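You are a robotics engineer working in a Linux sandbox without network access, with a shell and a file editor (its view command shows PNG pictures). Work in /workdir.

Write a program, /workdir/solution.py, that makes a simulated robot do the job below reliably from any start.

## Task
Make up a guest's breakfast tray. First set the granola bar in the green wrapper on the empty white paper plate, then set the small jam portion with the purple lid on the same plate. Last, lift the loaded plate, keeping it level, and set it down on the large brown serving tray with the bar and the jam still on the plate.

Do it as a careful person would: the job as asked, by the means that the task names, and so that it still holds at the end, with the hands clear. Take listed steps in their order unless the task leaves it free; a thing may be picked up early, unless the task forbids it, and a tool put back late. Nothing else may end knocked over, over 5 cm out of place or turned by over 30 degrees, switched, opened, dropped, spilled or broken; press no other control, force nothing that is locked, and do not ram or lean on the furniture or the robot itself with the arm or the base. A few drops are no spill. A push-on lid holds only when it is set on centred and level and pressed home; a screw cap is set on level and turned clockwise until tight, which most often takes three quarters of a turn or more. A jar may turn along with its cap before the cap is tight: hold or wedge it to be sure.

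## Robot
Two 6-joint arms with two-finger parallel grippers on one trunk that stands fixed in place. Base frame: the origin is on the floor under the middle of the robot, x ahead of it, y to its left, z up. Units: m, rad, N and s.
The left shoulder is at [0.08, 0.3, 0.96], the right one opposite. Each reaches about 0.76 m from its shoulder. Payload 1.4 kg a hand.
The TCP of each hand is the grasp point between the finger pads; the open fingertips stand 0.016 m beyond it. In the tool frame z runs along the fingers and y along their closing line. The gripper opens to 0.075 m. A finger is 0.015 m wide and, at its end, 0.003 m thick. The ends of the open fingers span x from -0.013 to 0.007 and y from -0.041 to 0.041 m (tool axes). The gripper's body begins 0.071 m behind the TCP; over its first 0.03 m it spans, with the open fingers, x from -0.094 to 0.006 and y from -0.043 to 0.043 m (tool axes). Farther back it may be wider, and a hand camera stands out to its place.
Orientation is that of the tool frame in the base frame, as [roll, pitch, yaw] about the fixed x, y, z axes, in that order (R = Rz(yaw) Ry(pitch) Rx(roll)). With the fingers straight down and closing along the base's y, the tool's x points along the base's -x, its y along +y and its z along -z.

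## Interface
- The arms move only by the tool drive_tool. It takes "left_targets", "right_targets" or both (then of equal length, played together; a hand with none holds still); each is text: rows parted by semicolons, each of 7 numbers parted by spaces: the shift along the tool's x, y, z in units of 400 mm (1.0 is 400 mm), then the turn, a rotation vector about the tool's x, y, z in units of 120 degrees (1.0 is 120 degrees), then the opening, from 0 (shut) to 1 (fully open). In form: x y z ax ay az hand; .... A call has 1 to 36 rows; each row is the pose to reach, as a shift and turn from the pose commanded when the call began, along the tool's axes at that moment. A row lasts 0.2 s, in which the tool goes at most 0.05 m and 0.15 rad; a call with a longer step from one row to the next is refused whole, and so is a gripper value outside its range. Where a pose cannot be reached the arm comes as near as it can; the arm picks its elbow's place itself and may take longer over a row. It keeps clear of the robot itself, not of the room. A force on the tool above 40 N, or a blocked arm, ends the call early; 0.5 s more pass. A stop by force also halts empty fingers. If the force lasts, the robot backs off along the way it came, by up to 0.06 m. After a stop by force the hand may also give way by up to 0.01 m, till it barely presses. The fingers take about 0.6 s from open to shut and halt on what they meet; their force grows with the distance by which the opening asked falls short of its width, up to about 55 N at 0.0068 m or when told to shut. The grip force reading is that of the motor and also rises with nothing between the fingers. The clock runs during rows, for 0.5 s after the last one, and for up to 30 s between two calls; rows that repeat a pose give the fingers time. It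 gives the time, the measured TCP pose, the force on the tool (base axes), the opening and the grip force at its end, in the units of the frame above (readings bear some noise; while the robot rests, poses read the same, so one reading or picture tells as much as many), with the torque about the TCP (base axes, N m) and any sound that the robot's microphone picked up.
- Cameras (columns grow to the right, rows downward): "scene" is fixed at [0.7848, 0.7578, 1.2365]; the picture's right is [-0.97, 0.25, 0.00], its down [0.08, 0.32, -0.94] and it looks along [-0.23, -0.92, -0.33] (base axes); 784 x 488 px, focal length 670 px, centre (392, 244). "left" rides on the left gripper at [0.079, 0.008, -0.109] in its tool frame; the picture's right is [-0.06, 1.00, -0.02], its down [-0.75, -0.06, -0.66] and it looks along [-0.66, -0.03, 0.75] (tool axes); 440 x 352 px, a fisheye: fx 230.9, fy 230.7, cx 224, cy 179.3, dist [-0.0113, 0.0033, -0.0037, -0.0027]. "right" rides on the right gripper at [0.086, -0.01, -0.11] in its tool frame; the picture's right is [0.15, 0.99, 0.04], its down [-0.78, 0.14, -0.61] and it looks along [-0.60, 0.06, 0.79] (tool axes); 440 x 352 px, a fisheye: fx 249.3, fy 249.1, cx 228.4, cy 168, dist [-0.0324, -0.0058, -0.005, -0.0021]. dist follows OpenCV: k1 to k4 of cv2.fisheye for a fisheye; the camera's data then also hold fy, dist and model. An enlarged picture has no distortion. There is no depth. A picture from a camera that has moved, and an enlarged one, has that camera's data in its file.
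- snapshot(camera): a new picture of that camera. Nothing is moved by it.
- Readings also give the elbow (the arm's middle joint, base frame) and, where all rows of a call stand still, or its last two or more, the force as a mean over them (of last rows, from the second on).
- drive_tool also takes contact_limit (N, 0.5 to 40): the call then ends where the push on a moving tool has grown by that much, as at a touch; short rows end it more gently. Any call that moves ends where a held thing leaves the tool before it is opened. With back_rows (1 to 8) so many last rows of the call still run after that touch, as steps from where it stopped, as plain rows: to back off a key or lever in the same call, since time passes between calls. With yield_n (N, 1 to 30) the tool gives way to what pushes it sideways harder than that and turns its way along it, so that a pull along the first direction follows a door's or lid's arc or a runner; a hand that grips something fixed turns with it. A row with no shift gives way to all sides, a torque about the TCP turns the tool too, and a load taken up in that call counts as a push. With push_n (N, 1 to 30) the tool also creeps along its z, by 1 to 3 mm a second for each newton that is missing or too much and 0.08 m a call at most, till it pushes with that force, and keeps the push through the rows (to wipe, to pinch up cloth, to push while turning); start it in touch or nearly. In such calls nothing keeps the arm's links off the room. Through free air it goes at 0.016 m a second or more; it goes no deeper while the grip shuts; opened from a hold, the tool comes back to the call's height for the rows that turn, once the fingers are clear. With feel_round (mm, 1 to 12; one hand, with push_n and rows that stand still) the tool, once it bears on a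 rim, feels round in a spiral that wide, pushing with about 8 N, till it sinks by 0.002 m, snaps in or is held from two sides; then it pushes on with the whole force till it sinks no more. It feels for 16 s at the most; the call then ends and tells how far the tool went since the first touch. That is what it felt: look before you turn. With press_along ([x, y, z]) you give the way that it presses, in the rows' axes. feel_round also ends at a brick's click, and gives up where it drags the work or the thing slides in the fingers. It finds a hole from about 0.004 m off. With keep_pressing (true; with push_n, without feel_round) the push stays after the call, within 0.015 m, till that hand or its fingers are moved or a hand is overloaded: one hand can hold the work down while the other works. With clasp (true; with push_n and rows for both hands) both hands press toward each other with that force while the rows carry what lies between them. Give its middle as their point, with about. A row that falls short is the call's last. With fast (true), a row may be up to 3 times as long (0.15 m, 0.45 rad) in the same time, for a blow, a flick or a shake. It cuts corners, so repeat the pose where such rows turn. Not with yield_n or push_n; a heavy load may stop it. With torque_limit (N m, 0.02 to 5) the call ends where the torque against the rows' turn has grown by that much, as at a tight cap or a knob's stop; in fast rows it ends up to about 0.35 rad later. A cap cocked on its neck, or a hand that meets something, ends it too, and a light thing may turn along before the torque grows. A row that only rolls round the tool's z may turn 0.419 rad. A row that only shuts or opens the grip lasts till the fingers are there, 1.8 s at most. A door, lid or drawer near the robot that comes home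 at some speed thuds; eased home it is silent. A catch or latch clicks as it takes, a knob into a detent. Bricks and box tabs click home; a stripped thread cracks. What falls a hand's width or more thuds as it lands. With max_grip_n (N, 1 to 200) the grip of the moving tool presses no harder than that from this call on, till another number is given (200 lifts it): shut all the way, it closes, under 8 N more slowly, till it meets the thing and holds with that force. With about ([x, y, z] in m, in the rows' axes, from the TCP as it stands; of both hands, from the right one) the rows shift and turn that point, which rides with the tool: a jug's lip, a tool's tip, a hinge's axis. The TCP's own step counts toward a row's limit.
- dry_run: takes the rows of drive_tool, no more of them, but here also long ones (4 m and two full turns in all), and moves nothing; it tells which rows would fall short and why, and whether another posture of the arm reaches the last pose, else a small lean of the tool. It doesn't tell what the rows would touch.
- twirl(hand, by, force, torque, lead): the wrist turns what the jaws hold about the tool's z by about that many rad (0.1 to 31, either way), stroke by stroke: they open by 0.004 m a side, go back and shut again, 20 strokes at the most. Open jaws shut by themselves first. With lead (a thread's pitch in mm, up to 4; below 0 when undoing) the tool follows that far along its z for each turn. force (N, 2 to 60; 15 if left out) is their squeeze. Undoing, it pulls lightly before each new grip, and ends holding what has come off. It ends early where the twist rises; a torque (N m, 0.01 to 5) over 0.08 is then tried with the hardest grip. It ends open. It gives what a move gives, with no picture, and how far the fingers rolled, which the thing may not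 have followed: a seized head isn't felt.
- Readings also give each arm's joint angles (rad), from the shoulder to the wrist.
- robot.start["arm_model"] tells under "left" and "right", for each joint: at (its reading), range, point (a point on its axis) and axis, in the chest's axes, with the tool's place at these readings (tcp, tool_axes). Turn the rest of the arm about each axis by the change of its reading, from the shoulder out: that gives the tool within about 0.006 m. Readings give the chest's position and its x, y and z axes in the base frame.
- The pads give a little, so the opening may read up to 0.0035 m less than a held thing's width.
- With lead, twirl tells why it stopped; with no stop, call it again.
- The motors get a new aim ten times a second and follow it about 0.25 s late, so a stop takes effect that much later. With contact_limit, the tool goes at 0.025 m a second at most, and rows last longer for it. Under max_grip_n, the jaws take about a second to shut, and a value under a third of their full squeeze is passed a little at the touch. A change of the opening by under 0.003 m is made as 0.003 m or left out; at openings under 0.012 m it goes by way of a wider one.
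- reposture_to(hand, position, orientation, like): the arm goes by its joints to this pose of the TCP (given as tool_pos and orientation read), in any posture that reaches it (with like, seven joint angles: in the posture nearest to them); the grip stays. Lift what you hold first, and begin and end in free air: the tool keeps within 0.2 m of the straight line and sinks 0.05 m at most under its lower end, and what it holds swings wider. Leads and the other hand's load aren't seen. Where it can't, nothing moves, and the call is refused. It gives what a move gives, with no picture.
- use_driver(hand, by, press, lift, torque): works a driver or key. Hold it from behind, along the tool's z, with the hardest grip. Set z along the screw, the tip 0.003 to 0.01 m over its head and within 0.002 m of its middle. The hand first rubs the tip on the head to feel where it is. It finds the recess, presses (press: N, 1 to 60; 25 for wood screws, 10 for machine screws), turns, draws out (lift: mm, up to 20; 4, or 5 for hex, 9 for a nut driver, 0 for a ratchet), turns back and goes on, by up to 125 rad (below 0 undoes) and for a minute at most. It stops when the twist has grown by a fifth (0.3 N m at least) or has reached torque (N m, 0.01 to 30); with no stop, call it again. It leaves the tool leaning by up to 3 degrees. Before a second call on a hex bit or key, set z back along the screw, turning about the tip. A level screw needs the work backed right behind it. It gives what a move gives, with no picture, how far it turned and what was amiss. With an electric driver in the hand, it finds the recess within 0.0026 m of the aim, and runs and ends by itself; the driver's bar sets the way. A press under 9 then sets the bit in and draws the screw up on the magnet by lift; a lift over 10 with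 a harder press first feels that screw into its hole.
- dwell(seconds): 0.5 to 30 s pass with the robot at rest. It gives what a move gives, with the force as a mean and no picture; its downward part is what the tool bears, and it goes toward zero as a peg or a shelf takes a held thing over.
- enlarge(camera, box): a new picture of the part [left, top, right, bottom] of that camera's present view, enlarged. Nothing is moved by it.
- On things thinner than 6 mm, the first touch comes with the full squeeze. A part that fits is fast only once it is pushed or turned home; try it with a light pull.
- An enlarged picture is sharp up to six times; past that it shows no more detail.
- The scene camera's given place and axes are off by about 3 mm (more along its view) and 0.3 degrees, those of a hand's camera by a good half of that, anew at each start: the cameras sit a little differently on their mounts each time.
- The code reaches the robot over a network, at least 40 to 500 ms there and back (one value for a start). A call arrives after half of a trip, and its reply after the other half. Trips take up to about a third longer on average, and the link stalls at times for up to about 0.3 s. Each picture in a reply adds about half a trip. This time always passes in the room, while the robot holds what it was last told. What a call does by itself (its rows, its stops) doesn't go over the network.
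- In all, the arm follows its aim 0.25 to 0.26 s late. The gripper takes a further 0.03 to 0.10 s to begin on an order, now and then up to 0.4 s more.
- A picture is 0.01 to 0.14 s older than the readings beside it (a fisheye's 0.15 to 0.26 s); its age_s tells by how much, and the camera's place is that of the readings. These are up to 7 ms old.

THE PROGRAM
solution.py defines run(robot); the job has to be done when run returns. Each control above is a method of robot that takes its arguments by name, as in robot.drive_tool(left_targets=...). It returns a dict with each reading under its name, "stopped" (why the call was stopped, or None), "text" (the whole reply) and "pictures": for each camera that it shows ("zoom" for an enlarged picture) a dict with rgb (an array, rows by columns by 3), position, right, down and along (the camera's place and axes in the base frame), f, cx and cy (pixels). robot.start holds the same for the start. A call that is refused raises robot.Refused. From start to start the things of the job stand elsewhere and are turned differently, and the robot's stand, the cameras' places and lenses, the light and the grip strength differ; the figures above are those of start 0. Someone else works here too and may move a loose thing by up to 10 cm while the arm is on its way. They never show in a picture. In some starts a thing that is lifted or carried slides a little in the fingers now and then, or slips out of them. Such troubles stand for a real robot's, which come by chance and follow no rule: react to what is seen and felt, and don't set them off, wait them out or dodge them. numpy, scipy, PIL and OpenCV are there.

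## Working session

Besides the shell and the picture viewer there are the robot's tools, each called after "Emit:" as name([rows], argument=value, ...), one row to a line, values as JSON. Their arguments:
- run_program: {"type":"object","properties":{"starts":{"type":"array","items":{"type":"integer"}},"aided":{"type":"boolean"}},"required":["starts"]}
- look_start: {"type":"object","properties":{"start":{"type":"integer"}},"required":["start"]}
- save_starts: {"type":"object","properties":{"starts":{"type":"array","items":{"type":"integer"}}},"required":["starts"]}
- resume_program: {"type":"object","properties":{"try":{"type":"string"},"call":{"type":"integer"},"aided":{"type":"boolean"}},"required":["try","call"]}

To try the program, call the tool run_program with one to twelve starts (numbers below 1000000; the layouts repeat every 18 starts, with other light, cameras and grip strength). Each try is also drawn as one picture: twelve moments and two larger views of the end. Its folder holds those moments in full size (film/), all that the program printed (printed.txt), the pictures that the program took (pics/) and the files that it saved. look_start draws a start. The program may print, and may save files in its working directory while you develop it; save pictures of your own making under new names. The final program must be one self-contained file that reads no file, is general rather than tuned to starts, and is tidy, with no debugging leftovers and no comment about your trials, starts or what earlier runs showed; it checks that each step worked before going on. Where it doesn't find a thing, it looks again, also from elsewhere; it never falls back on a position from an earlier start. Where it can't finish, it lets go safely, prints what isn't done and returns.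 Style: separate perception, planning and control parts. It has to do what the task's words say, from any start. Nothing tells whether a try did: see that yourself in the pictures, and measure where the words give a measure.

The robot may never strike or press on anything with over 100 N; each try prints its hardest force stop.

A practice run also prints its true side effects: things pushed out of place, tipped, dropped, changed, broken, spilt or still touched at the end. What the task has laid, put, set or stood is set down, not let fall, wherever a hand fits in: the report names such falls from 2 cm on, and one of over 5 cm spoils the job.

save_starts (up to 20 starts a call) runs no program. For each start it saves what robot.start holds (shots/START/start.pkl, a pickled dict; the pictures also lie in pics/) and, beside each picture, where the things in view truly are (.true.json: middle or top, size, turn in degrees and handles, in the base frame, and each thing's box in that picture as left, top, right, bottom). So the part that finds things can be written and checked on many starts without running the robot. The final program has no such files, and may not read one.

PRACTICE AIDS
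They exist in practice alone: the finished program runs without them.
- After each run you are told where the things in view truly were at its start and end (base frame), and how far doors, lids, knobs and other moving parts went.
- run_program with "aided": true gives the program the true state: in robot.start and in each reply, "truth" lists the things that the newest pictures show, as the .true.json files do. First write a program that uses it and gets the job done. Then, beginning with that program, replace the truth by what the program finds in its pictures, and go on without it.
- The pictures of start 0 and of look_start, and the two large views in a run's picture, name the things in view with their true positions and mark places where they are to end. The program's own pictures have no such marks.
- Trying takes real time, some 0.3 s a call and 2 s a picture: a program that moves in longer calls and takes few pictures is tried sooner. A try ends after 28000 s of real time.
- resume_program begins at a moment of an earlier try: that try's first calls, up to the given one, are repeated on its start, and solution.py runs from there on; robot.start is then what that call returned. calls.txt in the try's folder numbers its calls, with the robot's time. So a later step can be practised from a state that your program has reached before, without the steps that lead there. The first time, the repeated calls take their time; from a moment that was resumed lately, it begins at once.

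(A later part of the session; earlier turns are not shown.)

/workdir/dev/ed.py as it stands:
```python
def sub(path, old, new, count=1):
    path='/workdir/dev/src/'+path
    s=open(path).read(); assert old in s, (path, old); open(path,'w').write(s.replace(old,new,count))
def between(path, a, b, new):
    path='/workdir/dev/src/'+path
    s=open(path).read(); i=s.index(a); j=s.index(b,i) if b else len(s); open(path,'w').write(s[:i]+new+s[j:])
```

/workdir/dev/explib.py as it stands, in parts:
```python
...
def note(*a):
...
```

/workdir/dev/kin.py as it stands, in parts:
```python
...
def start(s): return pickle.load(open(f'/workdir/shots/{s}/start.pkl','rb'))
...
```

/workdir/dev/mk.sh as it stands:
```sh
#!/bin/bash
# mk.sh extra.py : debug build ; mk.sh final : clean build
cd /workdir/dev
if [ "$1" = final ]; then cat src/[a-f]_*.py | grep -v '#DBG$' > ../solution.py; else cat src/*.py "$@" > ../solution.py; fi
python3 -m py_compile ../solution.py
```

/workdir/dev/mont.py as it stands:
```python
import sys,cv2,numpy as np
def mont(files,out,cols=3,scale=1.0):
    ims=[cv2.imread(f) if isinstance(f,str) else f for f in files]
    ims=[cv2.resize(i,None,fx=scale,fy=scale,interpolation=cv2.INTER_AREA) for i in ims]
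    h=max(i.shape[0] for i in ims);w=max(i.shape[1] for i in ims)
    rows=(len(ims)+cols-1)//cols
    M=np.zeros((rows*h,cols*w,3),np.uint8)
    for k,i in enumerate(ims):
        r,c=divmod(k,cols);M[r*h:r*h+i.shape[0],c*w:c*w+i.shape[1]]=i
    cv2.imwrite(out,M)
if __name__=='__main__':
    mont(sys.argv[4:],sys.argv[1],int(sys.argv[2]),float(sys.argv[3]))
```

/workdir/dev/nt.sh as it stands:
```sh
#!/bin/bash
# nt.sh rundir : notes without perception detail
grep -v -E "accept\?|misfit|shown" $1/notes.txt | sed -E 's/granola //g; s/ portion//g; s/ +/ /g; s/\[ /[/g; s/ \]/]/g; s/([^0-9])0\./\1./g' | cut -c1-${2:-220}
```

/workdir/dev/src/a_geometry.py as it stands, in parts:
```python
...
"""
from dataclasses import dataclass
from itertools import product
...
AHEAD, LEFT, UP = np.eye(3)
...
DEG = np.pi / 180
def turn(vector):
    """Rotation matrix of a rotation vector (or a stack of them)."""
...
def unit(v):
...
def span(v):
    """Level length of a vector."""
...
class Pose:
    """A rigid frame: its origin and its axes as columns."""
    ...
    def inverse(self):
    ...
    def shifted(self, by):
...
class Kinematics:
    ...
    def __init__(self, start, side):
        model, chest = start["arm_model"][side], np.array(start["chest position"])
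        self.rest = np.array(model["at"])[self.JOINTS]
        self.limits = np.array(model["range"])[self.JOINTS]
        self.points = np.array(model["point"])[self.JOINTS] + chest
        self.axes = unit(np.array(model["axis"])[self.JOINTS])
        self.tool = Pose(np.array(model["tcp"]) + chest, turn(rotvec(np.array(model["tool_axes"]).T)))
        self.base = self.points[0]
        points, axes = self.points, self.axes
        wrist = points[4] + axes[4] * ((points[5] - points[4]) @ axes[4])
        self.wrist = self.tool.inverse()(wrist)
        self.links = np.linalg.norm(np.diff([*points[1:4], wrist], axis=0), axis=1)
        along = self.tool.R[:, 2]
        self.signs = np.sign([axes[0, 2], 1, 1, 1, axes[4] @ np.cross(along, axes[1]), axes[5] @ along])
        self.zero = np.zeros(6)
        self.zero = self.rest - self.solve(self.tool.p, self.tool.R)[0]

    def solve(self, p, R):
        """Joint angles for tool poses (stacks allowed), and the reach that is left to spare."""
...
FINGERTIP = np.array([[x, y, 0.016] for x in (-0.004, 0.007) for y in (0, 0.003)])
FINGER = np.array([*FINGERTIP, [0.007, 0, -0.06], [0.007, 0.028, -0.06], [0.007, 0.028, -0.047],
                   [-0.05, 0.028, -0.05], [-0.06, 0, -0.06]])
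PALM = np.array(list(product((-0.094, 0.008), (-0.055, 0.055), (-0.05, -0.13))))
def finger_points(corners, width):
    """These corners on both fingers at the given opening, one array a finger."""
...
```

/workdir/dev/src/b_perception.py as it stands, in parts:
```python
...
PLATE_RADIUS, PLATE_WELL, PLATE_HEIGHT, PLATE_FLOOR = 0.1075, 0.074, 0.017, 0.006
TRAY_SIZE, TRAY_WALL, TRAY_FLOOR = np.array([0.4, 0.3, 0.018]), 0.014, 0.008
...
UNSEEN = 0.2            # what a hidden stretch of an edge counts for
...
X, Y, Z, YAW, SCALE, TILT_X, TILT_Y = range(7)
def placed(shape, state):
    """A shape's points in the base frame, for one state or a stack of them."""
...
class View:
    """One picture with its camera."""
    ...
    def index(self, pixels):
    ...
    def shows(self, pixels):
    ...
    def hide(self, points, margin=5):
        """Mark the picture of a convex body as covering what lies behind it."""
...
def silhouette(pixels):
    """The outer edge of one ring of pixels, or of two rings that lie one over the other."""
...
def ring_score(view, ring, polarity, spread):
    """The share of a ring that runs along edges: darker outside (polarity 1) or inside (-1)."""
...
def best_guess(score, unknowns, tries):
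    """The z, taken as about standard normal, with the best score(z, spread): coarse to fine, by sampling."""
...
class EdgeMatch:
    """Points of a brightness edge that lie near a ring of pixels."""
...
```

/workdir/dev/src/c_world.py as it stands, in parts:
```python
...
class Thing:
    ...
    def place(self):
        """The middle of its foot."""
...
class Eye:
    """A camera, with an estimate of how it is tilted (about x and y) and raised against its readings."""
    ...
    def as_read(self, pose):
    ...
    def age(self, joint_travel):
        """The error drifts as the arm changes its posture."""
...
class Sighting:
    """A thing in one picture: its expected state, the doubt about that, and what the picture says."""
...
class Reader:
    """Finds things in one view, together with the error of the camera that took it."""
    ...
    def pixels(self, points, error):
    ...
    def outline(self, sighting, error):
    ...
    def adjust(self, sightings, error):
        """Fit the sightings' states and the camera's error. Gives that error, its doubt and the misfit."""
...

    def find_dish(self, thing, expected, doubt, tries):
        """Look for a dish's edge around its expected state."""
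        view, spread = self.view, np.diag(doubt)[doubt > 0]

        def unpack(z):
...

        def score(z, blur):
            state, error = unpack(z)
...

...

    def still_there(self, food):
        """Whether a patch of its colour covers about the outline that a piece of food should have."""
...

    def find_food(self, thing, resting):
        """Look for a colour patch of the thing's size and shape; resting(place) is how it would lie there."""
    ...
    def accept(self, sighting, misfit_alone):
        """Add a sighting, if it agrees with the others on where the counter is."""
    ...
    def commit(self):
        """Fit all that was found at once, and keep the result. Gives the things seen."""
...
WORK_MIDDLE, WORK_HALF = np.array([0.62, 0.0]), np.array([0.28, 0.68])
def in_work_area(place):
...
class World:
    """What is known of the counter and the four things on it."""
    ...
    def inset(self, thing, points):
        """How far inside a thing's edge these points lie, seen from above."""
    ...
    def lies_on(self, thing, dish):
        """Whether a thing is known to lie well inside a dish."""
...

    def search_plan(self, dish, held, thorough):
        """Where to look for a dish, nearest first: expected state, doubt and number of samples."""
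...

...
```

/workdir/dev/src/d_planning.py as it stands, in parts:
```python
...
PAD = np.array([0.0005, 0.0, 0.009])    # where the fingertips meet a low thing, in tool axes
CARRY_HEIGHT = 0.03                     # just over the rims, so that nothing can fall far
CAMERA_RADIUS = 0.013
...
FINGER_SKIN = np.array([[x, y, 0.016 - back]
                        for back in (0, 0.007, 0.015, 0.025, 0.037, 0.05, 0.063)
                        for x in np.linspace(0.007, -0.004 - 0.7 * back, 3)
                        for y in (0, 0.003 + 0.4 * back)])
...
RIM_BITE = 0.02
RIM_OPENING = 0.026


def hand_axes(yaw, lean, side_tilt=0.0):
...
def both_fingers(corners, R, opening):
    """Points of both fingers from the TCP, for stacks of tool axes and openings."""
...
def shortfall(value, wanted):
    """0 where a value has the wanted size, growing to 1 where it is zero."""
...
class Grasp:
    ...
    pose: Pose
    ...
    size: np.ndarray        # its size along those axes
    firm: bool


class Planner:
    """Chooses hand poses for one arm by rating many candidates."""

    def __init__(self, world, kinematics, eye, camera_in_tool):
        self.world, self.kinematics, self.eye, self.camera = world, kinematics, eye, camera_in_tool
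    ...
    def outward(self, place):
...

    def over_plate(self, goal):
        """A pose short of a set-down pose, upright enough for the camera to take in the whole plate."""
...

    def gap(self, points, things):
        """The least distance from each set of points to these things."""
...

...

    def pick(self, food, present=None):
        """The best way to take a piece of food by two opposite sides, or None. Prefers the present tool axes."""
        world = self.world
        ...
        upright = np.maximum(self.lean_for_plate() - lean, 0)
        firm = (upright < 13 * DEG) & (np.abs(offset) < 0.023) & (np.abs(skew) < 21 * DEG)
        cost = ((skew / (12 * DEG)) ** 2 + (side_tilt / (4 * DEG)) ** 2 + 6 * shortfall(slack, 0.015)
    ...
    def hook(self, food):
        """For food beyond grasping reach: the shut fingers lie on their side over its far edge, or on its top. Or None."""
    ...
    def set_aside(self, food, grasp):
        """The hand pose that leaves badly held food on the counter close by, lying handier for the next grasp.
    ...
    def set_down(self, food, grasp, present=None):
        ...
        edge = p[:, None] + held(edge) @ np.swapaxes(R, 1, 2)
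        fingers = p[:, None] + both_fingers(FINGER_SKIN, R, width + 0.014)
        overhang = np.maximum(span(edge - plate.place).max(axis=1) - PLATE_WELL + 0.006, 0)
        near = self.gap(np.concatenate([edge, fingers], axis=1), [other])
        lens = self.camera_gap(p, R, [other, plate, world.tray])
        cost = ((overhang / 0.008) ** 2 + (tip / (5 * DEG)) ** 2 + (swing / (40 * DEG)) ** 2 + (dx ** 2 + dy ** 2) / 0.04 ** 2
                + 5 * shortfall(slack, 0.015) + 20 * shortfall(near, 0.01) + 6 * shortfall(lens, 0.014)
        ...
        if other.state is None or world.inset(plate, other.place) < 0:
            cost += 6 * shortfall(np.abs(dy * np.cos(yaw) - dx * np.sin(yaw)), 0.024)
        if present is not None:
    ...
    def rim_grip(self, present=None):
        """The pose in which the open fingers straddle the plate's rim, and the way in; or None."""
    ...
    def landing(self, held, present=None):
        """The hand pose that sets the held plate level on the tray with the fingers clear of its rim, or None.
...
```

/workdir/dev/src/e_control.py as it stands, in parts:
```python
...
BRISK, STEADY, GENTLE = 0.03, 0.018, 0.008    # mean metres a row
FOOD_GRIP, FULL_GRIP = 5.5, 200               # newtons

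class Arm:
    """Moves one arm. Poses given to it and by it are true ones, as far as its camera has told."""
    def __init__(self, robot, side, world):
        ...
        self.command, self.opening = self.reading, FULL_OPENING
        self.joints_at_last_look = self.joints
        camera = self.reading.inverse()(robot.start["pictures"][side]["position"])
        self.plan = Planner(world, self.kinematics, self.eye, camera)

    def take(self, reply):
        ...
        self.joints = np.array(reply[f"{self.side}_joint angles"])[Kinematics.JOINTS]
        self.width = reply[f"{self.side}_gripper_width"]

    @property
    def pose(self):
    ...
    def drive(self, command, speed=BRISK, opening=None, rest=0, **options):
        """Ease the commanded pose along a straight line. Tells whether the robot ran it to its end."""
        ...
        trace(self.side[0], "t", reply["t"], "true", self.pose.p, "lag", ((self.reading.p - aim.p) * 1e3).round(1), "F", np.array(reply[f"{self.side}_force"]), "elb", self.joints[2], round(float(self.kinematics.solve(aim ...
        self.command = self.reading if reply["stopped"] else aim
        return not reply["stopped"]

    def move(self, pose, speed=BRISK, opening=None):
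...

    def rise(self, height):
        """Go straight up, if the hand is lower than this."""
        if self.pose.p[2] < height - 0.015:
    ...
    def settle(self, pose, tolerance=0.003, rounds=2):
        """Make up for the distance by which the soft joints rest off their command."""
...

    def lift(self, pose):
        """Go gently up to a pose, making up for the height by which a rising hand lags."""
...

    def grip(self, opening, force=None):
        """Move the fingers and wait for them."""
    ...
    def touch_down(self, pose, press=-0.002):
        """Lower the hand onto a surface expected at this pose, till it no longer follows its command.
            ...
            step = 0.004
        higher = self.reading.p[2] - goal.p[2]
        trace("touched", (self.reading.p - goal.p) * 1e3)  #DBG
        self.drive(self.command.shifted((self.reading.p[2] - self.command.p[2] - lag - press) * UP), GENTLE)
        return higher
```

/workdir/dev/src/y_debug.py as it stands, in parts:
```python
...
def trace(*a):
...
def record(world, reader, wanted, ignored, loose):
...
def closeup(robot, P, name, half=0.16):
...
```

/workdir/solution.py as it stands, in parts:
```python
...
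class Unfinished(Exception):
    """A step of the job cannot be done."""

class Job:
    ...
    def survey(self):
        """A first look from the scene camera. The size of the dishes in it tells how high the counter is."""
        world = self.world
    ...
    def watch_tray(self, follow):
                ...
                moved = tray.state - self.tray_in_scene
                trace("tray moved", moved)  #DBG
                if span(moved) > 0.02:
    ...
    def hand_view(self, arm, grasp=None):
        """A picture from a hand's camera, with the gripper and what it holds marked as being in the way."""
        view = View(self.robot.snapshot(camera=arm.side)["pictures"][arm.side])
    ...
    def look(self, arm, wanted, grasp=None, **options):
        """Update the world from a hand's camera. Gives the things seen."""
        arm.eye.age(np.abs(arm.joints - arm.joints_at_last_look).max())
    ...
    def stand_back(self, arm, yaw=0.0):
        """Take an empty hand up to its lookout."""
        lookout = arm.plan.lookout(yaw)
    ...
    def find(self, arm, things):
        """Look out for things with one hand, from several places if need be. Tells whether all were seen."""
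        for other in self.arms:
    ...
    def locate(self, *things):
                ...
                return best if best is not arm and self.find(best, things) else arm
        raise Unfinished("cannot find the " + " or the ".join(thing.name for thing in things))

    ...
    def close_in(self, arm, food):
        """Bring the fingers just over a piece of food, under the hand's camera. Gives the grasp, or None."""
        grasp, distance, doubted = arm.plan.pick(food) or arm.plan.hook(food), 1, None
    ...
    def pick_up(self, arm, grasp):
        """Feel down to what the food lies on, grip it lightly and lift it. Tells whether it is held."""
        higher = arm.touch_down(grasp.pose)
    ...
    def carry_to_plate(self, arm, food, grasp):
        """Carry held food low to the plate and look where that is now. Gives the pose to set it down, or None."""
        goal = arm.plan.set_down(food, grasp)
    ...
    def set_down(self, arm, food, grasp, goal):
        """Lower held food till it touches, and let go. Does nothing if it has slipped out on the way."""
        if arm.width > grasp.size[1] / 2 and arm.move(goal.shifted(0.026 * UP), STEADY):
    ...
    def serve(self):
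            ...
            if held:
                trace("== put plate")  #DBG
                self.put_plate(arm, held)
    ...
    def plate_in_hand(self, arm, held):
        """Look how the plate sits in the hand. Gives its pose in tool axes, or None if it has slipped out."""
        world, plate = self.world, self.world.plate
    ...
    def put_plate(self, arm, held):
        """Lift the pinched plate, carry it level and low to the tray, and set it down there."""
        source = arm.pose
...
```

```bash
cd /workdir; ls runs; grep -h -o -E "[a-z ]*out of reach[^|]{0,200}" runs/*/notes.txt | sort | uniq -c | sort -rn | head; grep -h -o -E "stopped: .{0,200}" runs/*/notes.txt | cut -c1-200 | sort | uniq -c | sort -rn | head -20; cat dev/t7.py dev/lib.py dev/x3.py
```

```text
003_start0
004_start0
004_start15
005_start0
006_start1
006_start11
006_start13
006_start14
006_start2
006_start24
006_start33
006_start4
007_start0
008_start33
009_start0
009_start1
009_start3
010_start0
010_start2
010_start3
010_start5
011_start2
012_start2
013_start5
      2  right hand out of reach, approached as far as the arm can: row 3 (row 3: joint 4 at its end (1 is at the shoulder); short by 0.03 m and 0.017 rad)
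      1  right hand out of reach, approached as far as the arm can: row 3 (row 3: joint 4 at its end (1 is at the shoulder); short by 0.028 m and 0.017 rad)
      1  right hand out of reach, approached as far as the arm can: row 3 (row 3: joint 4 at its end (1 is at the shoulder); short by 0.026 m and 0.017 rad)
      1  right hand out of reach, approached as far as the arm can: row 3 (row 3: joint 4 at its end (1 is at the shoulder); short by 0.024 m and 0.017 rad)
      1  right hand out of reach, approached as far as the arm can: row 3 (row 3: joint 4 at its end (1 is at the shoulder); short by 0.023 m and 0.0 rad)
      1  right hand out of reach, approached as far as the arm can: row 3 (row 3: joint 4 at its end (1 is at the shoulder); short by 0.022 m and 0.0 rad)
      1  right hand out of reach, approached as far as the arm can: row 3 (row 3: joint 4 at its end (1 is at the shoulder); short by 0.021 m and 0.0 rad)
      1  left hand out of reach, approached as far as the arm can: row 8 (row 8: the arm is stretched; short by 0.025 m and 0.035 rad)
      1  left hand out of reach, approached as far as the arm can: row 1 (row 1: joint 4 at its end (1 is at the shoulder); short by 0.014 m and 0.017 rad) stops so far: 1
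      1 stopped: stopped in row 9 (left hand): the held thing left the tool; the commanded pose is now the measured one
      1 stopped: stopped in row 3 (left hand): the force on the tool changed by as much as was asked; the commanded pose now lies on the row's line, as far along as the tool got stopped in row 3 (left hand): 
      1 stopped: stopped in row 11 (left hand): the arm was blocked; the commanded pose is now the measured one stops so far: 1
      1 stopped: stopped in row 10 (left hand): the held thing left the tool; the commanded pose is now the measured one
# true / false plate scores on saved looks, priors taken from notes.txt
from lib import *
import re
from multiprocessing import Pool
DEBUG['save']=False
def cases():
    for d in sorted(glob.glob('../runs/0*_start*')):
        if int(d.split('/')[-1][:3])<9: continue
        plate=None;errs={}
        for l in open(d+'/notes.txt'):
            m=re.match(r'LOOK (\d+) (\w+) err \[(.*?)\]',l)
            if not m: continue
            n,eye=int(m[1]),m[2]
            if eye!='scene' and plate is not None and eye in errs: yield d,n,eye,errs[eye],plate
            p=re.search(r'\| plate \[(.*?)\]',l)
            if '010_start3' in d and n>=4 or '010_start0' in d and n>=5: break
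            errs[eye]=np.array(m[3].split(),float)*[DEG,DEG,1e-3]
            if p and eye!='scene':
                q=np.array(p[1].split(),float)
                if abs(q[5])+abs(q[6])==0: plate=q
def one(c):
    d,n,name,err,plate=c
    D=pickle.load(open(f'{d}/look{n:02d}.pkl','rb'));v=View(D['pic']);v.hidden=D['hidden']
    out=[]
    for mode in ('near','any'):
        w=World(.96);w.counter=plate[2];e=Eye(name,[1.1*DEG,1.1*DEG,.007]);e.error=err
        r=Reader(v,e,D['pivot'],w.counter);DEBUG['lines'].clear()
        if mode=='near': w.plate.state=plate.copy()
        else:
            v.hidden=v.hidden.copy(); px=r.pixels(placed(w.plate.shape,st),er); cv2.polylines(v.hidden,[np.rint(px).astype(np.int32)],True,1,14)
        ok=r.find_dish(w.plate,*next(w.search_plan(w.plate,False,True)))
        t=DEBUG['lines'][0].split()
        if mode=='near':
            st,er=(r.found[0].state if ok else plate),r.error
            r.commit();record(w,r,[],[],0);im=DEBUG['ims'][-1];cv2.putText(im,f'{d[8:]} {n}',(100,340),0,.6,(0,255,255),2)
        out+=[round(float(t[2]),2),round(float(t[4]),2),bool(ok)]
    return d[8:],n,out,((er-err)*[1/DEG,1/DEG,1e3]).round(1),im
if __name__=='__main__':
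    with Pool(8) as p: res=p.map(one,list(cases()))
    bad=[]
    for d,n,o,de,im in res:
        if o[0]>.35 and (o[1]<.75*o[0] or abs(de[2])>9): print(d,n,o,de); bad.append(im)
    print(len(res),'false any',sorted([r[2][4] for r in res])[::-1][:14])
    mont(bad[:16],'m1.png',4,.85)
import glob,pickle,json,sys,time
for _f in sorted(glob.glob('/workdir/dev/src/*.py')): exec(compile(open(_f).read(),_f,'exec'))
from mont import mont
from kin import truth
np.set_printoptions(suppress=True,linewidth=200,precision=4)
def tstate(t):
    s=np.array([*t['centre'][:2],t['foot_top_z'][0],np.radians(t['yaw']),1,0,0])
    if 'jam' in t['name']: s[YAW]+=np.pi/2; s[SCALE]=t['size'][1]/.046; s[Z]=t['foot_top_z'][1]-s[SCALE]*JAM_SIZE[2]
    return s
NAMES={'bar':'granola bar','jam':'jam portion','plate':'paper plate','tray':'serving tray'}
def dots(im,uv,col,k=1):
    for u in np.reshape(uv,(-1,2)):
        if abs(u).max()<3000: cv2.circle(im,(int(round((u[0]+.5)*k-.5)),int(round((u[1]+.5)*k-.5))),1 if k>1 else 0,col,-1)


def run(robot):
    job=Job(robot);w=job.world;L,R=job.arms
    job.survey(); job.locate(w.jam,w.plate)
    pick=L.plan.pick; L.plan.pick=lambda *a:None
    for f in (w.jam,w.bar):
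        g=job.close_in(L,f)
        if g: job.draw_nearer(L,f,g)
        job.find(L,[w.plate,w.bar])
    yaw=L.plan.outward(w.plate.place)
    def at(side):
        Rr=hand_axes(yaw,38*DEG)
        return Pose(w.plate.place+side*heading(yaw+np.pi/2)-Rr@[.007,0,.016]+.006*UP,Rr)
    L.move(at(0).shifted(.05*UP-.04*heading(yaw)),opening=0);job.look(L,[w.plate])
    for side in (0,.05,.062,.074,.086,.098):
        g=at(side);L.move(g.shifted(.03*UP),STEADY);L.settle(g.shifted(.025*UP))
        hi=L.touch_down(g);trace('PROFILE',side,span(L.pose([.007,0,.016])-w.plate.place),hi)
        closeup(robot,L.pose.p,f'p{int(side*1e3)}');L.move(g.shifted(.04*UP),STEADY)
    job.stand_back(L)
    L.within_reach=lambda q:q
    L.move(Pose(np.array([.775,.3,w.counter+.1]),hand_axes(0,52*DEG)))
    L.move(Pose(np.array([.70,.3,w.counter+.1]),hand_axes(0,52*DEG)))
    goal=L.eye.as_read(L.plan.lookout(0))
    r=robot.reposture_to(hand='left',position=goal.p.tolist(),orientation=Rotation.from_matrix(goal.R).as_euler('xyz').tolist(),like=np.insert(L.kinematics.solve(goal.p,goal.R)[0],2,0).tolist())
    L.take(r);L.command=goal;trace('REPOSTURE',r['text'][:200],L.joints,L.reading.p-goal.p)
    L.move(L.plan.lookout(.3));L.move(L.plan.lookout(0))
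```

```bash
cd /workdir; ls runs/013_start5 | head -50; cat runs/013_start5/printed.txt | head -30; dev/nt.sh runs/013_start5 260 | head -40
```

```text
calls.txt
close_01press.jpg
close_02drawn.jpg
close_03press.jpg
close_04drawn.jpg
close_05p0.jpg
close_06p50.jpg
close_07p62.jpg
close_08p74.jpg
close_09p86.jpg
close_10p98.jpg
film
film.png
look01.jpg
look01.pkl
look02.jpg
look02.pkl
look03.jpg
look03.pkl
look04.jpg
look04.pkl
look05.jpg
look05.pkl
look06.jpg
look06.pkl
look07.jpg
look07.pkl
notes.txt
pics
printed.txt
solution.py
LOOK 1 scene err [.2271 .0856 10.4193] +- [.2008 .2164 3.0644] | plate [.596 -.014 .86 . .996 . .] | tray [.647 -.397 .86 12.704 1.015 . .] | bar [.657 .321 .86 39.031 .993 . .] | jam [.748 .14 .86 27.174 1.014 . .]
r t 5.7 true [.4753 -.2991 1.0301] lag [-4.8 .9 .3] F [-3.7 .7 -3.1] elb 1.424 1.42 w .0265 .1
l t 8 true [.4484 .1503 1.0296] lag [-3.4 1.8 -.2] F [-2.2 1.3 -1.4] elb 1.426 1.42 w .0263 .1
LOOK 2 left err [.8731 .8276 -6.4136] +- [.4051 .5087 2.954] | plate [.594 -.014 .85 . 1.001 . .] | bar [.664 .324 .85 39.296 .998 . .] | jam [.751 .142 .85 18.973 1.007 . .]
hook 12.31 61 .012 .009995
l t 13.2 true [.7369 .1463 .9384] lag [-2.2 -.3 2.5] F [-8.9 1.6 -.4] elb 1.047 1.04 w 0 41.3
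LOOK 3 left err [.7383 .9263 -11.936] +- [1.0865 1.1447 3.6581] | jam [.75 .143 .85 26.097 1.016 . .]
hook 12.25 61 .012 .01061
l t 15 true [.7776 .1394 .9082] lag [.8 .5 8.] F [-14.5 2.7 -.4] elb .593 .6 w 0 42.1
l t 15.8 true [.7773 .1399 .9035] lag [1.2 1.4 10.1] F [-5.9 1.9 .8] elb .592 .59 w 0 41.5
still there? [1.518]
aside 5.335 [-.09 .02 -.] 0
l t 17.1 true [.7775 .1397 .8914] lag [1.7 1.7 12.2] F [2. .5 1.6] elb .6 .63 w 0 42
l t 17.9 true [.7759 .1399 .881] lag [.1 1.9 5.8] F [-3. .7 1.7] elb .627 .63 w 0 41.4
l t 18.8 true [.7765 .1397 .8793] lag [.2 2.2 8.1] F [-11.9 2.6 1.5] elb .627 .63 w 0 41.7
l t 19.6 true [.7771 .1392 .8775] lag [.7 2.2 10.3] F [4.2 .3 1.4] elb .627 .63 w 0 41.2
l t 20.5 true [.7769 .1391 .8721] lag [.7 2.2 8.9] F [-8.2 1.9 1.6] elb .634 .64 w 0 41.7
l t 21.3 true [.7774 .1389 .8705] lag [1.2 2.1 11.3] F [.4 -.1 1.8] elb .639 .65 w 0 41.3
l t 22.2 true [.7781 .1384 .8699] lag [2.2 1.6 14.7] F [-4.9 1.2 2.3] elb .648 .66 w 0 41.4
l t 23 true [.7793 .1387 .8701] lag [3.4 1.9 18.9] F [4. -.7 .9] elb .648 .66 w 0 41.7
touched [2.5194 -.1916 -6.1213]
l t 23.8 true [.7795 .1382 .8698] lag [3.6 1.4 17.] F [4.9 -1. 1.9] elb .649 .66 w 0 41.6
TRUTH 01press | bar [.661, .325, .866] y39 t0 | plat [.596, -.014, .866] y-13 t0 | port [.751, .144, .866] y117 t2 | tray [.635, -.419, .867] y12 t0
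l t 27.1 true [.6965 .1539 .8707] lag [10.6 -2.9 17.9] F [10.1 -.7 -1.4] elb 1.501 1.53 w 0 41.9
TRUTH 02drawn | bar [.661, .325, .866] y39 t0 | plat [.596, -.014, .866] y-13 t0 | port [.673, .154, .865] y119 t0 | tray [.635, -.419, .867] y12 t0
l t 28.9 true [.6843 .1563 .9199] lag [-1.6 -.5 -12.] F [-5.8 .1 -1.5] elb 1.459 1.45 w 0 41.4
l t 33.4 true [.4693 .1959 1.025] lag [2.2 -.3 -4.8] F [3.6 -.6 -.5] elb 1.393 1.39 w .0259 .1
LOOK 4 left err [.5783 .9883 -7.6121] +- [.3878 .4692 2.8196] | plate [.593 -.014 .85 . 1. . .] | bar [.661 .323 .85 39.335 .996 . .] | jam [.669 .153 .85 27.307 1.008 . .]
hook 8.2 41 .012 .05003
l t 38.6 true [.66 .3227 .9441] lag [-2.4 -2.2 2.9] F [-6.9 -.6 -.6] elb 1.225 1.22 w 0 45
LOOK 5 left err [.5442 .9706 -9.1397] +- [1.1542 1.1966 3.7099] | bar [.661 .326 .85 39.283 1.002 . .]
hook 8.2 41 .012 .04945
l t 40.4 true [.6886 .3274 .9078] lag [-3.3 -1.6 2.4] F [-8.3 -1.6 -.4] elb 1.075 1.07 w 0 45
l t 41.3 true [.6929 .3291 .9068] lag [-1.8 -1.2 3.4] F [-10.3 -2.2 -1.3] elb 1.051 1.05 w 0 45.1
still there? [.6668]
aside .4477 [-.03 -. -.] 0
l t 42.7 true [.6949 .3298 .8944] lag [.7 -.5 10.] F [-.6 .4 2.5] elb 1.094 1.1 w 0 45.5
l t 43.5 true [.693 .3294 .8879] lag [.3 -.5 7.5] F [.8 -1.3 1.3] elb 1.117 1.13 w 0 45.2
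l t 44.4 true [.6928 .3291 .8852] lag [.7 -.5 8.8] F [1.1 -.7 2.4] elb 1.127 1.14 w 0 44.8
l t 45.4 true [.6921 .3281 .8801] lag [.4 -1.5 7.7] F [-7.5 -1.4 1.1] elb 1.145 1.15 w 0 45.4
```

```bash
cd /workdir/dev && cp -r src /tmp/src_bak1 && cat > p1.py <<'EOF'
from ed import *
# ---------- world ----------
between('c_world.py','    def find_dish(','    def still_there(','''    def find_dish(self, thing, plan):
        """Go through the steps of a search till a dish's edge is found clearly, else take the best find."""
        finds = []
        for expected, doubt, tries, handicap in plan:
            sighting, misfit, shown, traced = self.trace_dish(thing, expected, doubt, tries)
            merit = traced - max(0.22, 0.35 * shown) - handicap
            trace(thing.name, "shown", shown, "traced", traced, "merit", merit, sighting.state[:2])  #DBG
            if merit > 0:
                finds.append((merit, sighting, misfit))
                if traced > 0.65 * shown:
                    break
        return any(self.accept(sighting, misfit) for _, sighting, misfit in sorted(finds, key=lambda f: -f[0]))

    def trace_dish(self, thing, expected, doubt, tries):
        """Fit a dish's edge around its expected state.

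        Gives the sighting, its misfit, and the shares of that edge that are in view and that really show.
        """
        view, spread = self.view, np.diag(doubt)[doubt > 0]

        def unpack(z):
            return expected + z[..., 3:] @ spread, self.error + z[..., :3] @ np.linalg.cholesky(self.doubt).T

        def score(z, blur):
            state, error = unpack(z)
            ring = silhouette(self.pixels(placed(thing.shape, state), error))
            inner = 0.85 * ring + 0.15 * ring.mean(axis=1, keepdims=True)
            wrong = (wrong_shade[view.index(inner)] * view.shows(inner)).mean(axis=1)
            return ring_score(view, ring, thing.polarity, blur) * (1 - 0.6 * wrong) * in_work_area(state)

        wrong_shade = np.clip(0.5 - 2 * thing.polarity * ((view.rgb / self.white).min(axis=2) - 0.65), 0, 1)
        state, error = unpack(best_guess(score, 3 + len(spread), tries))
        sighting = Sighting(thing, expected, doubt, state)
        for reach in (3, 2):
            sighting.match = EdgeMatch(view, silhouette(self.outline(sighting, error)), thing.polarity, reach)
            error, _, misfit = self.adjust([sighting], error)
        ring = silhouette(self.outline(sighting, error))
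        shown = view.shows(ring).mean()
        return sighting, misfit, shown, ring_score(view, ring, thing.polarity, 0) - UNSEEN * (1 - shown)

''')
between('c_world.py','    def search_plan(',None,'''    def load_of(self, dish):
        return [food for food in self.food if self.lies_on(food, dish)]

    def carry_plate(self, pose):
        """Take it that the plate has come to this pose, with its load."""
        by = pose.p - self.plate.place
        for thing in (*self.load_of(self.plate), self.plate):
            thing.state[:3] += by
        self.plate.state[TILT_X:] = np.cross(UP, pose.R[:, 2])[:2]

    def search_plan(self, dish, held, thorough):
        """Where to look for a dish, nearest first: expected state, doubt, number of samples and handicap."""
        turns, lift, tilt = dish is self.tray, 0, 0
        known = dish.state is not None
        if known:
            last = np.array([*dish.place[:2], self.counter, dish.state[YAW], 1, 0, 0])
            if held:
                last[Z], last[TILT_X:], lift, tilt = dish.state[Z], dish.state[TILT_X:], 0.006, 3 * DEG
            elif dish is self.plate and self.lies_on(dish, self.tray):
                last[Z], lift, tilt = self.counter + TRAY_FLOOR, 0.002, DEG
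            elif dish is self.plate and self.tray.state is not None and self.inset(self.tray, dish.place) > -0.094:
                last[Z], lift, tilt = self.counter + TRAY_FLOOR, 0.008, 5 * DEG
            yield last, np.array([0.015, 0.015, lift, 0.05 * turns, dish.scale_doubt, tilt, tilt]), 3000, 0
            if thorough:
                yield last, np.array([0.07, 0.07, lift, 0.3 * turns, dish.scale_doubt, tilt, tilt]), 15000, 0.08
        if thorough:
            anywhere = np.array([*WORK_MIDDLE, self.counter, 0, 1, 0, 0])
            doubt = np.array([*0.6 * WORK_HALF, 0, 1.5 * turns, dish.scale_doubt, 0, 0])
            yield anywhere, doubt, 40000, 0.28 if known else 0.1

    def read(self, view, eye, pivot, wanted, ignored=(), plate_held=False):
        """Update the things that this view shows; those wanted are sought everywhere. Gives those seen."""
        reader = Reader(view, eye, pivot, self.counter)
        riders = {food: food.place - self.plate.place for food in self.load_of(self.plate)}
        for dish in [self.plate] + [self.tray] * (self.tray in wanted):
            plan = self.search_plan(dish, plate_held and dish is self.plate, dish in wanted)
            if dish not in ignored and reader.find_dish(dish, plan):
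                dish.state = reader.found[-1].state
        for food in self.food:
            if food not in ignored:
                reader.find_food(food, self.resting)
        seen = reader.commit()
        for food in set(riders) - seen:
            food.state[:3] = self.plate.place + riders[food]
        record(self, reader, wanted, ignored, plate_held)  #DBG
        return seen


''')
# ---------- planning ----------
sub('d_planning.py','CARRY_HEIGHT = 0.03 ','CARRY_HEIGHT = 0.036')
sub('d_planning.py','RIM_OPENING = 0.026\n','RIM_OPENING = 0.026\nRELEASE = 0.011                         # how far the fingers open to let go of food\n')
between('d_planning.py','    def over_plate(','    def gap(','''    def short_of(self, goal, grasp, distance):
        """The pose that holds food at carrying height, this far before the pose that sets it down."""
        lowest = (goal @ grasp.held)(grasp.corners)[:, 2].min()
        return goal.shifted((self.world.counter + CARRY_HEIGHT - lowest) * UP - distance * np.cross(goal.R[:, 1], UP))

''')
sub('d_planning.py','''    firm: bool

''','''    firm: bool

    @property
    def corners(self):
        return self.size * list(product((-0.5, 0.5), (-0.5, 0.5), (0, 1)))

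''')
sub('d_planning.py','''    def pick(self, food, present=None):
''','''    def approach(self, food, present=None):
        """How to lay hands on a piece of food, or None. Prefers the present grasp."""
        far = span(food.place - self.kinematics.base) > 0.63
        grasp = self.pick(food, present and present.pose.R)
        if grasp is None or far and (not grasp.firm or present is not None and present.opening == 0):
            return self.hook(food) or grasp
        return grasp

    def pick(self, food, present=None):
''')
sub('d_planning.py','(np.abs(offset) < 0.023)','(np.abs(part) < 0.21)')
sub('d_planning.py','''        fingers = p[:, None] + both_fingers(FINGER_SKIN, R, width + 0.014)
        overhang = np.maximum(span(edge - plate.place).max(axis=1) - PLATE_WELL + 0.006, 0)
''','''        fingers = p[:, None] + both_fingers(FINGER_SKIN, R, width + RELEASE)
        tips = p[:, None] + both_fingers(FINGERTIP, R, width + RELEASE)
        extent = np.maximum(span(edge - plate.place).max(axis=1), span(tips - plate.place).max(axis=1) + 0.012)
        overhang = np.maximum(extent - PLATE_WELL + 0.004, 0)
''')
sub('d_planning.py','(overhang / 0.008) ** 2','(overhang / 0.006) ** 2')
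sub('d_planning.py','dx * np.sin(yaw)), 0.024)','dx * np.sin(yaw)), 0.032)')
sub('d_planning.py','cost += 6 * shortfall(np.abs(dy','cost += 10 * shortfall(np.abs(dy')
# ---------- control ----------
sub('e_control.py','FOOD_GRIP, FULL_GRIP = 5.5, 200 ','FOOD_GRIP, FULL_GRIP = 5.0, 200 ')
sub('e_control.py','''        self.joints_at_last_look = self.joints
''','''        self.joints_at_last_look = self.joints
        self.seen = set()       # what its camera has shown since a hand last touched anything
''')
sub('e_control.py','''        self.width = reply[f"{self.side}_gripper_width"]
''','''        self.width, self.squeeze = reply[f"{self.side}_gripper_width"], reply[f"{self.side}_finger_force"]

    def holds(self, least_width):
        return self.opening == 0 and self.width > least_width and self.squeeze > 1.5
''')
sub('e_control.py','''        self.command = self.reading if reply["stopped"] else aim
''','''        self.command = self.reading if reply["stopped"] or "out of reach" in reply["text"] else aim
''')
sub('e_control.py','''    def rise(self, height):
''','''    def travel(self, pose, opening):
        """Go to a pose in free air; by the joints, if the straight way ends short or in an odd posture."""
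        goal = self.eye.as_read(pose)
        posture = self.kinematics.solve(goal.p, goal.R)[0]
        self.drive(goal, BRISK, opening)
        if np.abs(self.joints - posture).max() > 0.3:
            self.take(self.robot.reposture_to(hand=self.side, position=goal.p.tolist(),
                                              orientation=Rotation.from_matrix(goal.R).as_euler("xyz").tolist(),
                                              like=np.insert(posture, 2, 0).tolist()))
            self.command = goal
            trace("REPOSTURE")  #DBG

    def rise(self, height):
''')
between('e_control.py','    def lift(','    def grip(','''    def lift(self, pose, speed=GENTLE):
        """Go to a pose, making up for the height by which a rising hand lags. Tells whether nothing stopped it."""
        done = self.move(pose, speed)
        for _ in range(2):
            low = pose.p[2] - self.pose.p[2]
            if done and low > 0.006:
                done = self.drive(self.command.shifted(min(0.8 * low, 0.012) * UP), GENTLE)
        return done

''')
sub('e_control.py','''        higher = self.reading.p[2] - goal.p[2]
        trace("touched", (self.reading.p - goal.p) * 1e3)  #DBG
        self.drive(self.command.shifted((self.reading.p[2] - self.command.p[2] - lag - press) * UP), GENTLE)
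        return higher
''','''        level = self.reading.p[2]
        trace("touched", (self.reading.p - goal.p) * 1e3)  #DBG
        for _ in range(4):
            excess = level - lag - press - self.command.p[2]
            if excess < 0.001 or self.reading.p[2] > level + 0.001:
                break
            self.drive(self.command.shifted(min(excess, 0.005) * UP), GENTLE)
        return level - goal.p[2]
''')
EOF
python3 p1.py && cat > src/f_task.py <<'EOF'
# ======================================================================================
# The job
# ======================================================================================

ATTEMPTS = 16           # at handling a thing, in the whole job
LOOKS = 7               # on one approach
PINCHED_RIM = 0.0008    # the least opening that the fingers read with the plate between them
PLATE_LIFT = 0.03


class Unfinished(Exception):
    """A step of the job cannot be done."""


class Job:
    def __init__(self, robot):
        self.robot = robot
        self.world = world = World(robot.start["chest position"][2])
        self.arms = [Arm(robot, side, world) for side in ("left", "right")]
        self.scene = Eye("scene", [0.3 * DEG, 0.3 * DEG, 0.04])
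        self.steps = [(world.bar, world.plate), (world.jam, world.plate), (world.plate, world.tray)]
        self.steps_done = 0
        self.last_arm = self.tray_in_scene = None

    def carry_out(self):
        """Work on the first step that is not seen to hold, till all of them are."""
        self.survey()
        attempts = 0
        while self.steps_done < len(self.steps):
            thing, dish = self.steps[self.steps_done]
            arm = self.locate(thing, dish)
            if self.world.lies_on(thing, dish):
                self.steps_done += 1
                continue
            attempts += 1
            if attempts > ATTEMPTS:
                raise Unfinished(f"the {thing.name} does not get onto the {dish.name}")
            trace("==", thing.name, arm.side)  #DBG
            if thing is self.world.plate:
                self.serve(arm)
            else:
                self.load(arm, thing)
            self.steps_done, self.last_arm = 0, arm
            for arm in self.arms:
                arm.seen.clear()

    def give_up(self):
        """Set down whatever is held, and take the hands away."""
        for arm in self.arms:
            with suppress(self.robot.Refused):
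                if arm.holds(PINCHED_RIM):
                    arm.touch_down(arm.pose.shifted(-0.015 * UP))
                    self.draw_out(arm)
                self.stand_back(arm)

    # ---- looking ----

    def look_from_scene(self, wanted, ignored=()):
        view = View(self.robot.snapshot(camera="scene")["pictures"]["scene"])
        return self.world.read(view, self.scene, np.array([*WORK_MIDDLE, self.world.counter]), wanted, ignored)

    def survey(self):
        """A first look from the scene camera. The size of the dishes in it tells how high the counter is."""
        world = self.world
        for thing in self.look_from_scene([world.plate, world.tray]):
            thing.state[Z] -= self.scene.error[2]
        world.counter -= self.scene.error[2]
        self.scene.error[2] = 0

    def watch_tray(self, follow):
        """Note where the scene camera sees the tray; if asked, follow a move made since that note."""
        world, tray = self.world, self.world.tray
        believed = tray.state.copy()
        now = tray.state if self.look_from_scene([tray], [world.plate, *world.food]) else None
        if not follow:
            self.tray_in_scene = now
        elif now is not None and self.tray_in_scene is not None:
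            moved = now - self.tray_in_scene
            trace("tray moved", moved)  #DBG
            if span(moved) > 0.03:
                believed[[X, Y, YAW]] += moved[[X, Y, YAW]]
                self.tray_in_scene = now
        tray.state = believed

    def hand_view(self, arm, grasp=None):
        """A picture from a hand's camera, with the gripper and what it holds marked as being in the way."""
        view = View(self.robot.snapshot(camera=arm.side)["pictures"][arm.side])
        for part in (*finger_points(FINGER, arm.width), PALM):
            view.hide(arm.reading(part))
        if grasp:
            view.hide((arm.reading @ grasp.held)(grasp.corners * [1.1, 1, 1]))
        return view

    def look(self, arm, wanted, grasp=None, **options):
        """Update the world from a hand's camera. Gives the things seen."""
        arm.eye.age(np.abs(arm.joints - arm.joints_at_last_look).max())
        arm.joints_at_last_look = arm.joints
        return self.world.read(self.hand_view(arm, grasp), arm.eye, arm.reading.p, wanted, **options)

    def stand_back(self, arm, yaw=0.0):
        """Take an empty hand up to its lookout."""
        lookout = arm.plan.lookout(yaw)
        if arm.pose.distance(lookout) > 0.04:
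            arm.rise(self.world.counter + 0.1)
            arm.travel(lookout, RIM_OPENING)

    def find(self, arm, things):
        """Look out for things with one hand, from several places if need be. Tells whether all were seen."""
        for swing in np.array([0, 20, -20, 45, -45]) * DEG:
            missing = things - arm.seen
            if not missing:
                break
            for other in set(self.arms) - {arm}:
                self.stand_back(other)
            places = [thing.place for thing in missing if thing.state is not None] or [np.array([*WORK_MIDDLE, 0])]
            self.stand_back(arm, np.clip(arm.plan.outward(np.mean(places, axis=0)) + swing, -55 * DEG, 55 * DEG))
            beneath = {dish for thing, dish in self.steps if self.world.lies_on(thing, dish)}
            arm.seen |= self.look(arm, missing | beneath)
        return things <= arm.seen

    def locate(self, thing, dish):
        """Find a thing and the dish that it is to go on. Gives the arm to take it there."""
        pair = {thing, dish}

        def stretch(arm):
            return max((span(t.place - arm.kinematics.base) for t in pair if t.state is not None), default=0)

        checking = self.world.lies_on(thing, dish)
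        for arm in sorted(self.arms, key=lambda arm: 0 if checking and arm is self.last_arm else stretch(arm)):
            if self.find(arm, pair):
                nearest = min(self.arms, key=stretch)
                return nearest if not self.world.lies_on(thing, dish) and self.find(nearest, pair) else arm
        unseen = [t.name for t in (thing, dish) if not all(t in arm.seen for arm in self.arms)]
        raise Unfinished("cannot find the " + " or the ".join(unseen))

    # ---- the food ----

    def load(self, arm, food):
        """Set a piece of food on the plate; or, where it lies too far off or askew for that, make it lie handier."""
        grasp = self.close_in(arm, food)
        if grasp is None:
            return
        if grasp.opening == 0:
            self.draw_nearer(arm, food, grasp)
        elif self.pick_up(arm, grasp):
            trace("== put", food.name)  #DBG
            goal = self.carry_to_plate(arm, food, grasp) if grasp.firm else None
            self.set_down(arm, food, grasp, goal or arm.plan.set_aside(food, grasp))

    def close_in(self, arm, food):
        """Bring the fingers just over a piece of food, under the hand's camera. Gives the grasp, or None."""
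        grasp, distance, doubted = arm.plan.approach(food), 1, None
        for _ in range(LOOKS):
            if grasp is None or distance > 2:
                break
            aim = grasp.pose
            stand_off = aim.shifted((0.04 + 0.02 * distance) * UP - 0.045 * distance * aim.R[:, 2] * [1, 1, 0])
            arm.rise(stand_off.p[2] - 0.01)
            arm.move(stand_off, opening=grasp.opening)
            if food not in self.look(arm, [food]):
                distance += 1
                continue
            grasp = arm.plan.approach(food, grasp)
            if grasp is None or span(grasp.pose.p - aim.p) > 0.02 or grasp.pose.distance(aim) > 0.06:
                continue
            hover = grasp.pose.shifted(0.024 * UP)
            arm.move(hover, STEADY, grasp.opening)
            arm.settle(hover, 0.004)
            seen_twice = doubted is not None and span(food.place - doubted) < 0.01
            if seen_twice or Reader(self.hand_view(arm), arm.eye, arm.reading.p, self.world.counter).still_there(food):
                return grasp
            doubted = food.place.copy()
        return None

    def draw_nearer(self, arm, food, grasp):
        """Slide a piece of food over the counter with the fingertips hooked over it."""
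        way = arm.plan.set_aside(food, grasp).p - grasp.pose.p
        arm.touch_down(grasp.pose, press=0.006)
        closeup(self.robot, arm.pose.p, "press")  #DBG
        arm.drive(arm.command.shifted(way), GENTLE)
        arm.drive(arm.command.shifted(0.03 * UP - 0.012 * unit(way)), GENTLE)
        closeup(self.robot, arm.pose.p, "drawn")  #DBG

    def pick_up(self, arm, grasp):
        """Feel down to what the food lies on, grip it lightly and lift it. Tells whether it is held."""
        higher = arm.touch_down(grasp.pose)
        if higher > 0.011:
            return False
        closeup(self.robot, arm.pose.p, "down")  #DBG
        arm.eye.error[2] -= higher
        arm.grip(0, FOOD_GRIP)
        width = grasp.size[1]
        if abs(arm.width - width) < 0.012 and arm.lift(arm.plan.short_of(grasp.pose, grasp, 0)) and arm.holds(width / 2):
            closeup(self.robot, arm.pose.p, "held")  #DBG
            return True
        arm.grip(grasp.opening)
        return False

    def carry_to_plate(self, arm, food, grasp):
        """Carry held food low to the plate and look where that is now. Gives the pose to set it down, or None."""
        goal = arm.plan.set_down(food, grasp)
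        for _ in range(3):
            aim = goal
            if aim is None or not arm.lift(arm.plan.short_of(aim, grasp, 0.045), STEADY):
                break
            self.look(arm, [self.world.plate], grasp, ignored=[food])
            goal = arm.plan.set_down(food, grasp, aim)
            if goal and span(goal.p - aim.p) < 0.03:
                break
        return goal

    def set_down(self, arm, food, grasp, goal):
        """Lower held food till it touches, and let go. Does nothing if it has slipped out on the way."""
        if arm.holds(grasp.size[1] / 2) and arm.move(arm.plan.short_of(goal, grasp, 0), STEADY):
            arm.move(goal.shifted(0.02 * UP), GENTLE)
            arm.settle(goal.shifted(0.02 * UP), 0.004)
        if arm.holds(grasp.size[1] / 2):
            arm.touch_down(goal)
            closeup(self.robot, arm.pose.p, "set")  #DBG
            arm.grip(arm.width + RELEASE)
        food.state[:2] = (arm.pose @ grasp.held).p[:2]

    # ---- the plate ----

    def serve(self, arm):
        """Take the loaded plate by its rim and set it on the tray."""
        self.watch_tray(follow=False)
        grip = self.face_plate(arm)
        if grip:
            self.pinch_rim(arm, *grip)
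            if arm.holds(PINCHED_RIM):
                trace("== put plate")  #DBG
                self.put_plate(arm, arm.pose.inverse() @ self.world.plate.pose)
            self.draw_out(arm)

    def face_plate(self, arm):
        """Bring the open fingers down before the plate's rim. Gives the pose for the grip and the way in, or None."""
        world = self.world
        grip, close, doubted = arm.plan.rim_grip(), False, False
        for _ in range(LOOKS):
            if grip is None:
                break
            aim, inward = grip
            stand_off = aim.shifted(0.02 * UP - 0.04 * inward if close else 0.08 * UP - 0.06 * inward)
            arm.rise(stand_off.p[2])
            arm.move(stand_off, STEADY if close else BRISK, RIM_OPENING)
            if world.plate in self.look(arm, [world.plate], ignored=world.food):
                grip = arm.plan.rim_grip(aim.R)
                steady = grip is not None and span(grip[0].p - aim.p) < 0.015
                if steady and close:
                    return grip
                close, doubted = steady, doubted and steady
            elif not close:
                break
            elif doubted:       # it has just been seen again from higher up, and had not moved
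                return grip
            else:
                close, doubted = False, True
        return None

    def pinch_rim(self, arm, pose, inward):
        """Slide the fingers over the rim and shut them, sinking as they do, so that the lower one stays put."""
        arm.move(pose.shifted(0.002 * UP - 0.028 * inward), GENTLE)
        arm.settle(pose.shifted(0.001 * UP - 0.026 * inward), 0.002)
        arm.drive(arm.command.shifted(pose.p - arm.pose.p - 0.003 * UP), GENTLE)
        trace("miss", (arm.pose.p - pose.p) * 1e3)  #DBG
        closeup(self.robot, arm.pose.p + 0.04 * inward, "in")  #DBG
        for opening in (0.018, 0.011, 0.007, 0.0035):
            arm.drive(arm.command.shifted((opening - arm.opening) / 2 * UP), GENTLE, opening, max_grip_n=FULL_GRIP)
        arm.grip(0)
        closeup(self.robot, arm.pose.p + 0.04 * inward, "shut")  #DBG

    def plate_in_hand(self, arm, held):
        """Look how the plate sits in the hand. Gives its pose in tool axes, or None if it has slipped out."""
        world = self.world
        world.carry_plate(arm.pose @ held)
        if not arm.holds(PINCHED_RIM):
            return None
        self.look(arm, [], ignored=world.food, plate_held=True)
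        trace("held", (arm.pose.inverse() @ world.plate.pose).p, (arm.pose.inverse() @ world.plate.pose).R[:, 2], "was", held.p, held.R[:, 2])  #DBG
        return arm.pose.inverse() @ world.plate.pose

    def put_plate(self, arm, held):
        """Lift the pinched plate, carry it level and low to the tray, and set it down there."""
        source = arm.pose
        arm.lift(source.shifted(PLATE_LIFT * UP))
        closeup(self.robot, arm.pose.p, "up")  #DBG
        aim = None
        for _ in range(LOOKS):
            held = self.plate_in_hand(arm, held)
            if held is None:
                return
            self.watch_tray(follow=True)
            goal = arm.plan.landing(held, aim) or source
            if aim and span(goal.p - aim.p) < 0.02:
                break
            aim = goal
            arm.move(aim.shifted(0.026 * UP), STEADY)
        closeup(self.robot, (arm.pose @ held).p, "over", 0.25)  #DBG
        if arm.move(goal.shifted(0.016 * UP), GENTLE) or arm.holds(PINCHED_RIM):
            arm.touch_down(goal)
        self.world.carry_plate(arm.pose @ held)
        closeup(self.robot, arm.pose.p, "landed")  #DBG

    def draw_out(self, arm):
        """Open the fingers, raise the wrist over any rim behind them, and draw them back."""
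        tip = arm.command(0.016 * UP)
        along = arm.command.R[:, 2]
        raised = turn(10 * DEG * unit(np.cross(UP, along)))
        arm.grip(arm.width + 0.0185)
        arm.drive(Pose(tip + raised @ (arm.command.p - tip) + 0.004 * UP, raised @ arm.command.R), GENTLE)
        arm.drive(arm.command.shifted(-0.04 * along), GENTLE)
        closeup(self.robot, arm.pose.p, "out")  #DBG


def run(robot):
    job = Job(robot)
    try:
        job.carry_out()
        print("Done: the plate stands on the tray with the granola bar and the jam on it.")
    except (Unfinished, robot.Refused) as trouble:
        job.give_up()
        print(f"Stopped: {trouble}.")
        for thing, dish in job.steps[job.steps_done:]:
            print(f"Not done: the {thing.name} on the {dish.name}.")
EOF
sed -i 's/^from dataclasses import dataclass/from contextlib import suppress\nfrom dataclasses import dataclass/' src/a_geometry.py && ./mk.sh && grep -h -B1 -A3 "held thing left" ../runs/*/notes.txt | cut -c1-250
```

```text
place jam portion cost 1.15 d [0.018 0.036] swing/tip [-8.  0.] slack/over/near/lens [0.023 0.    0.009 0.043]
l t 128.9 true [0.5865 0.0483 0.8965] lag [ 0.3  3.6 -9.3] F [-4.4  1.4 -1.5] w 0.0004 0.1 stopped: stopped in row 10 (left hand): the held thing left the tool; the commanded pose is now the measured one
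l t 130.3 true [0.5682 0.0572 0.9416] lag [ 1.7 -0.2 -8.2] F [ 5.1 -2.9  1. ] w 0.0004 0
l t 132.2 true [0.4339 0.1025 1.0285] lag [ 2.7 -0.9 -1.3] F [ 0.6  1.3 -0.7] w 0.0263 0.1
plate shown 0.9 traced 0.7858
--
place jam portion cost 10.32 d [0.012 0.048] swing/tip [-24.   3.] slack/over/near/lens [0.007 0.013 0.006 0.007]
l t 134.3 true [0.6151 0.0737 0.9169] lag [ 51.3  15.9 -11.4] F [-6.5  2.1 -1.7] elb 0.443 0.41 w 0.0326 0 stopped: stopped in row 9 (left hand): the held thing left the tool; the commanded pose is now the measured one
l t 136.4 true [0.6507 0.0136 0.9013] lag [ -0.9   3.7 -14.7] F [ 6.3 -3.2  0. ] elb 0.428 0.4 w 0 0.1
l t 137.4 true [0.6538 0.0111 0.9168] lag [ 1.6  4.3 -6.5] F [-5.7  2.5 -0.4] elb 0.386 0.4 w 0 0.1
l t 138.2 true [0.6526 0.0103 0.9079] lag [ 1.8  4.6 -9.6] F [-4.5  2.3 -0.4] elb 0.429 0.43 w 0 0
```

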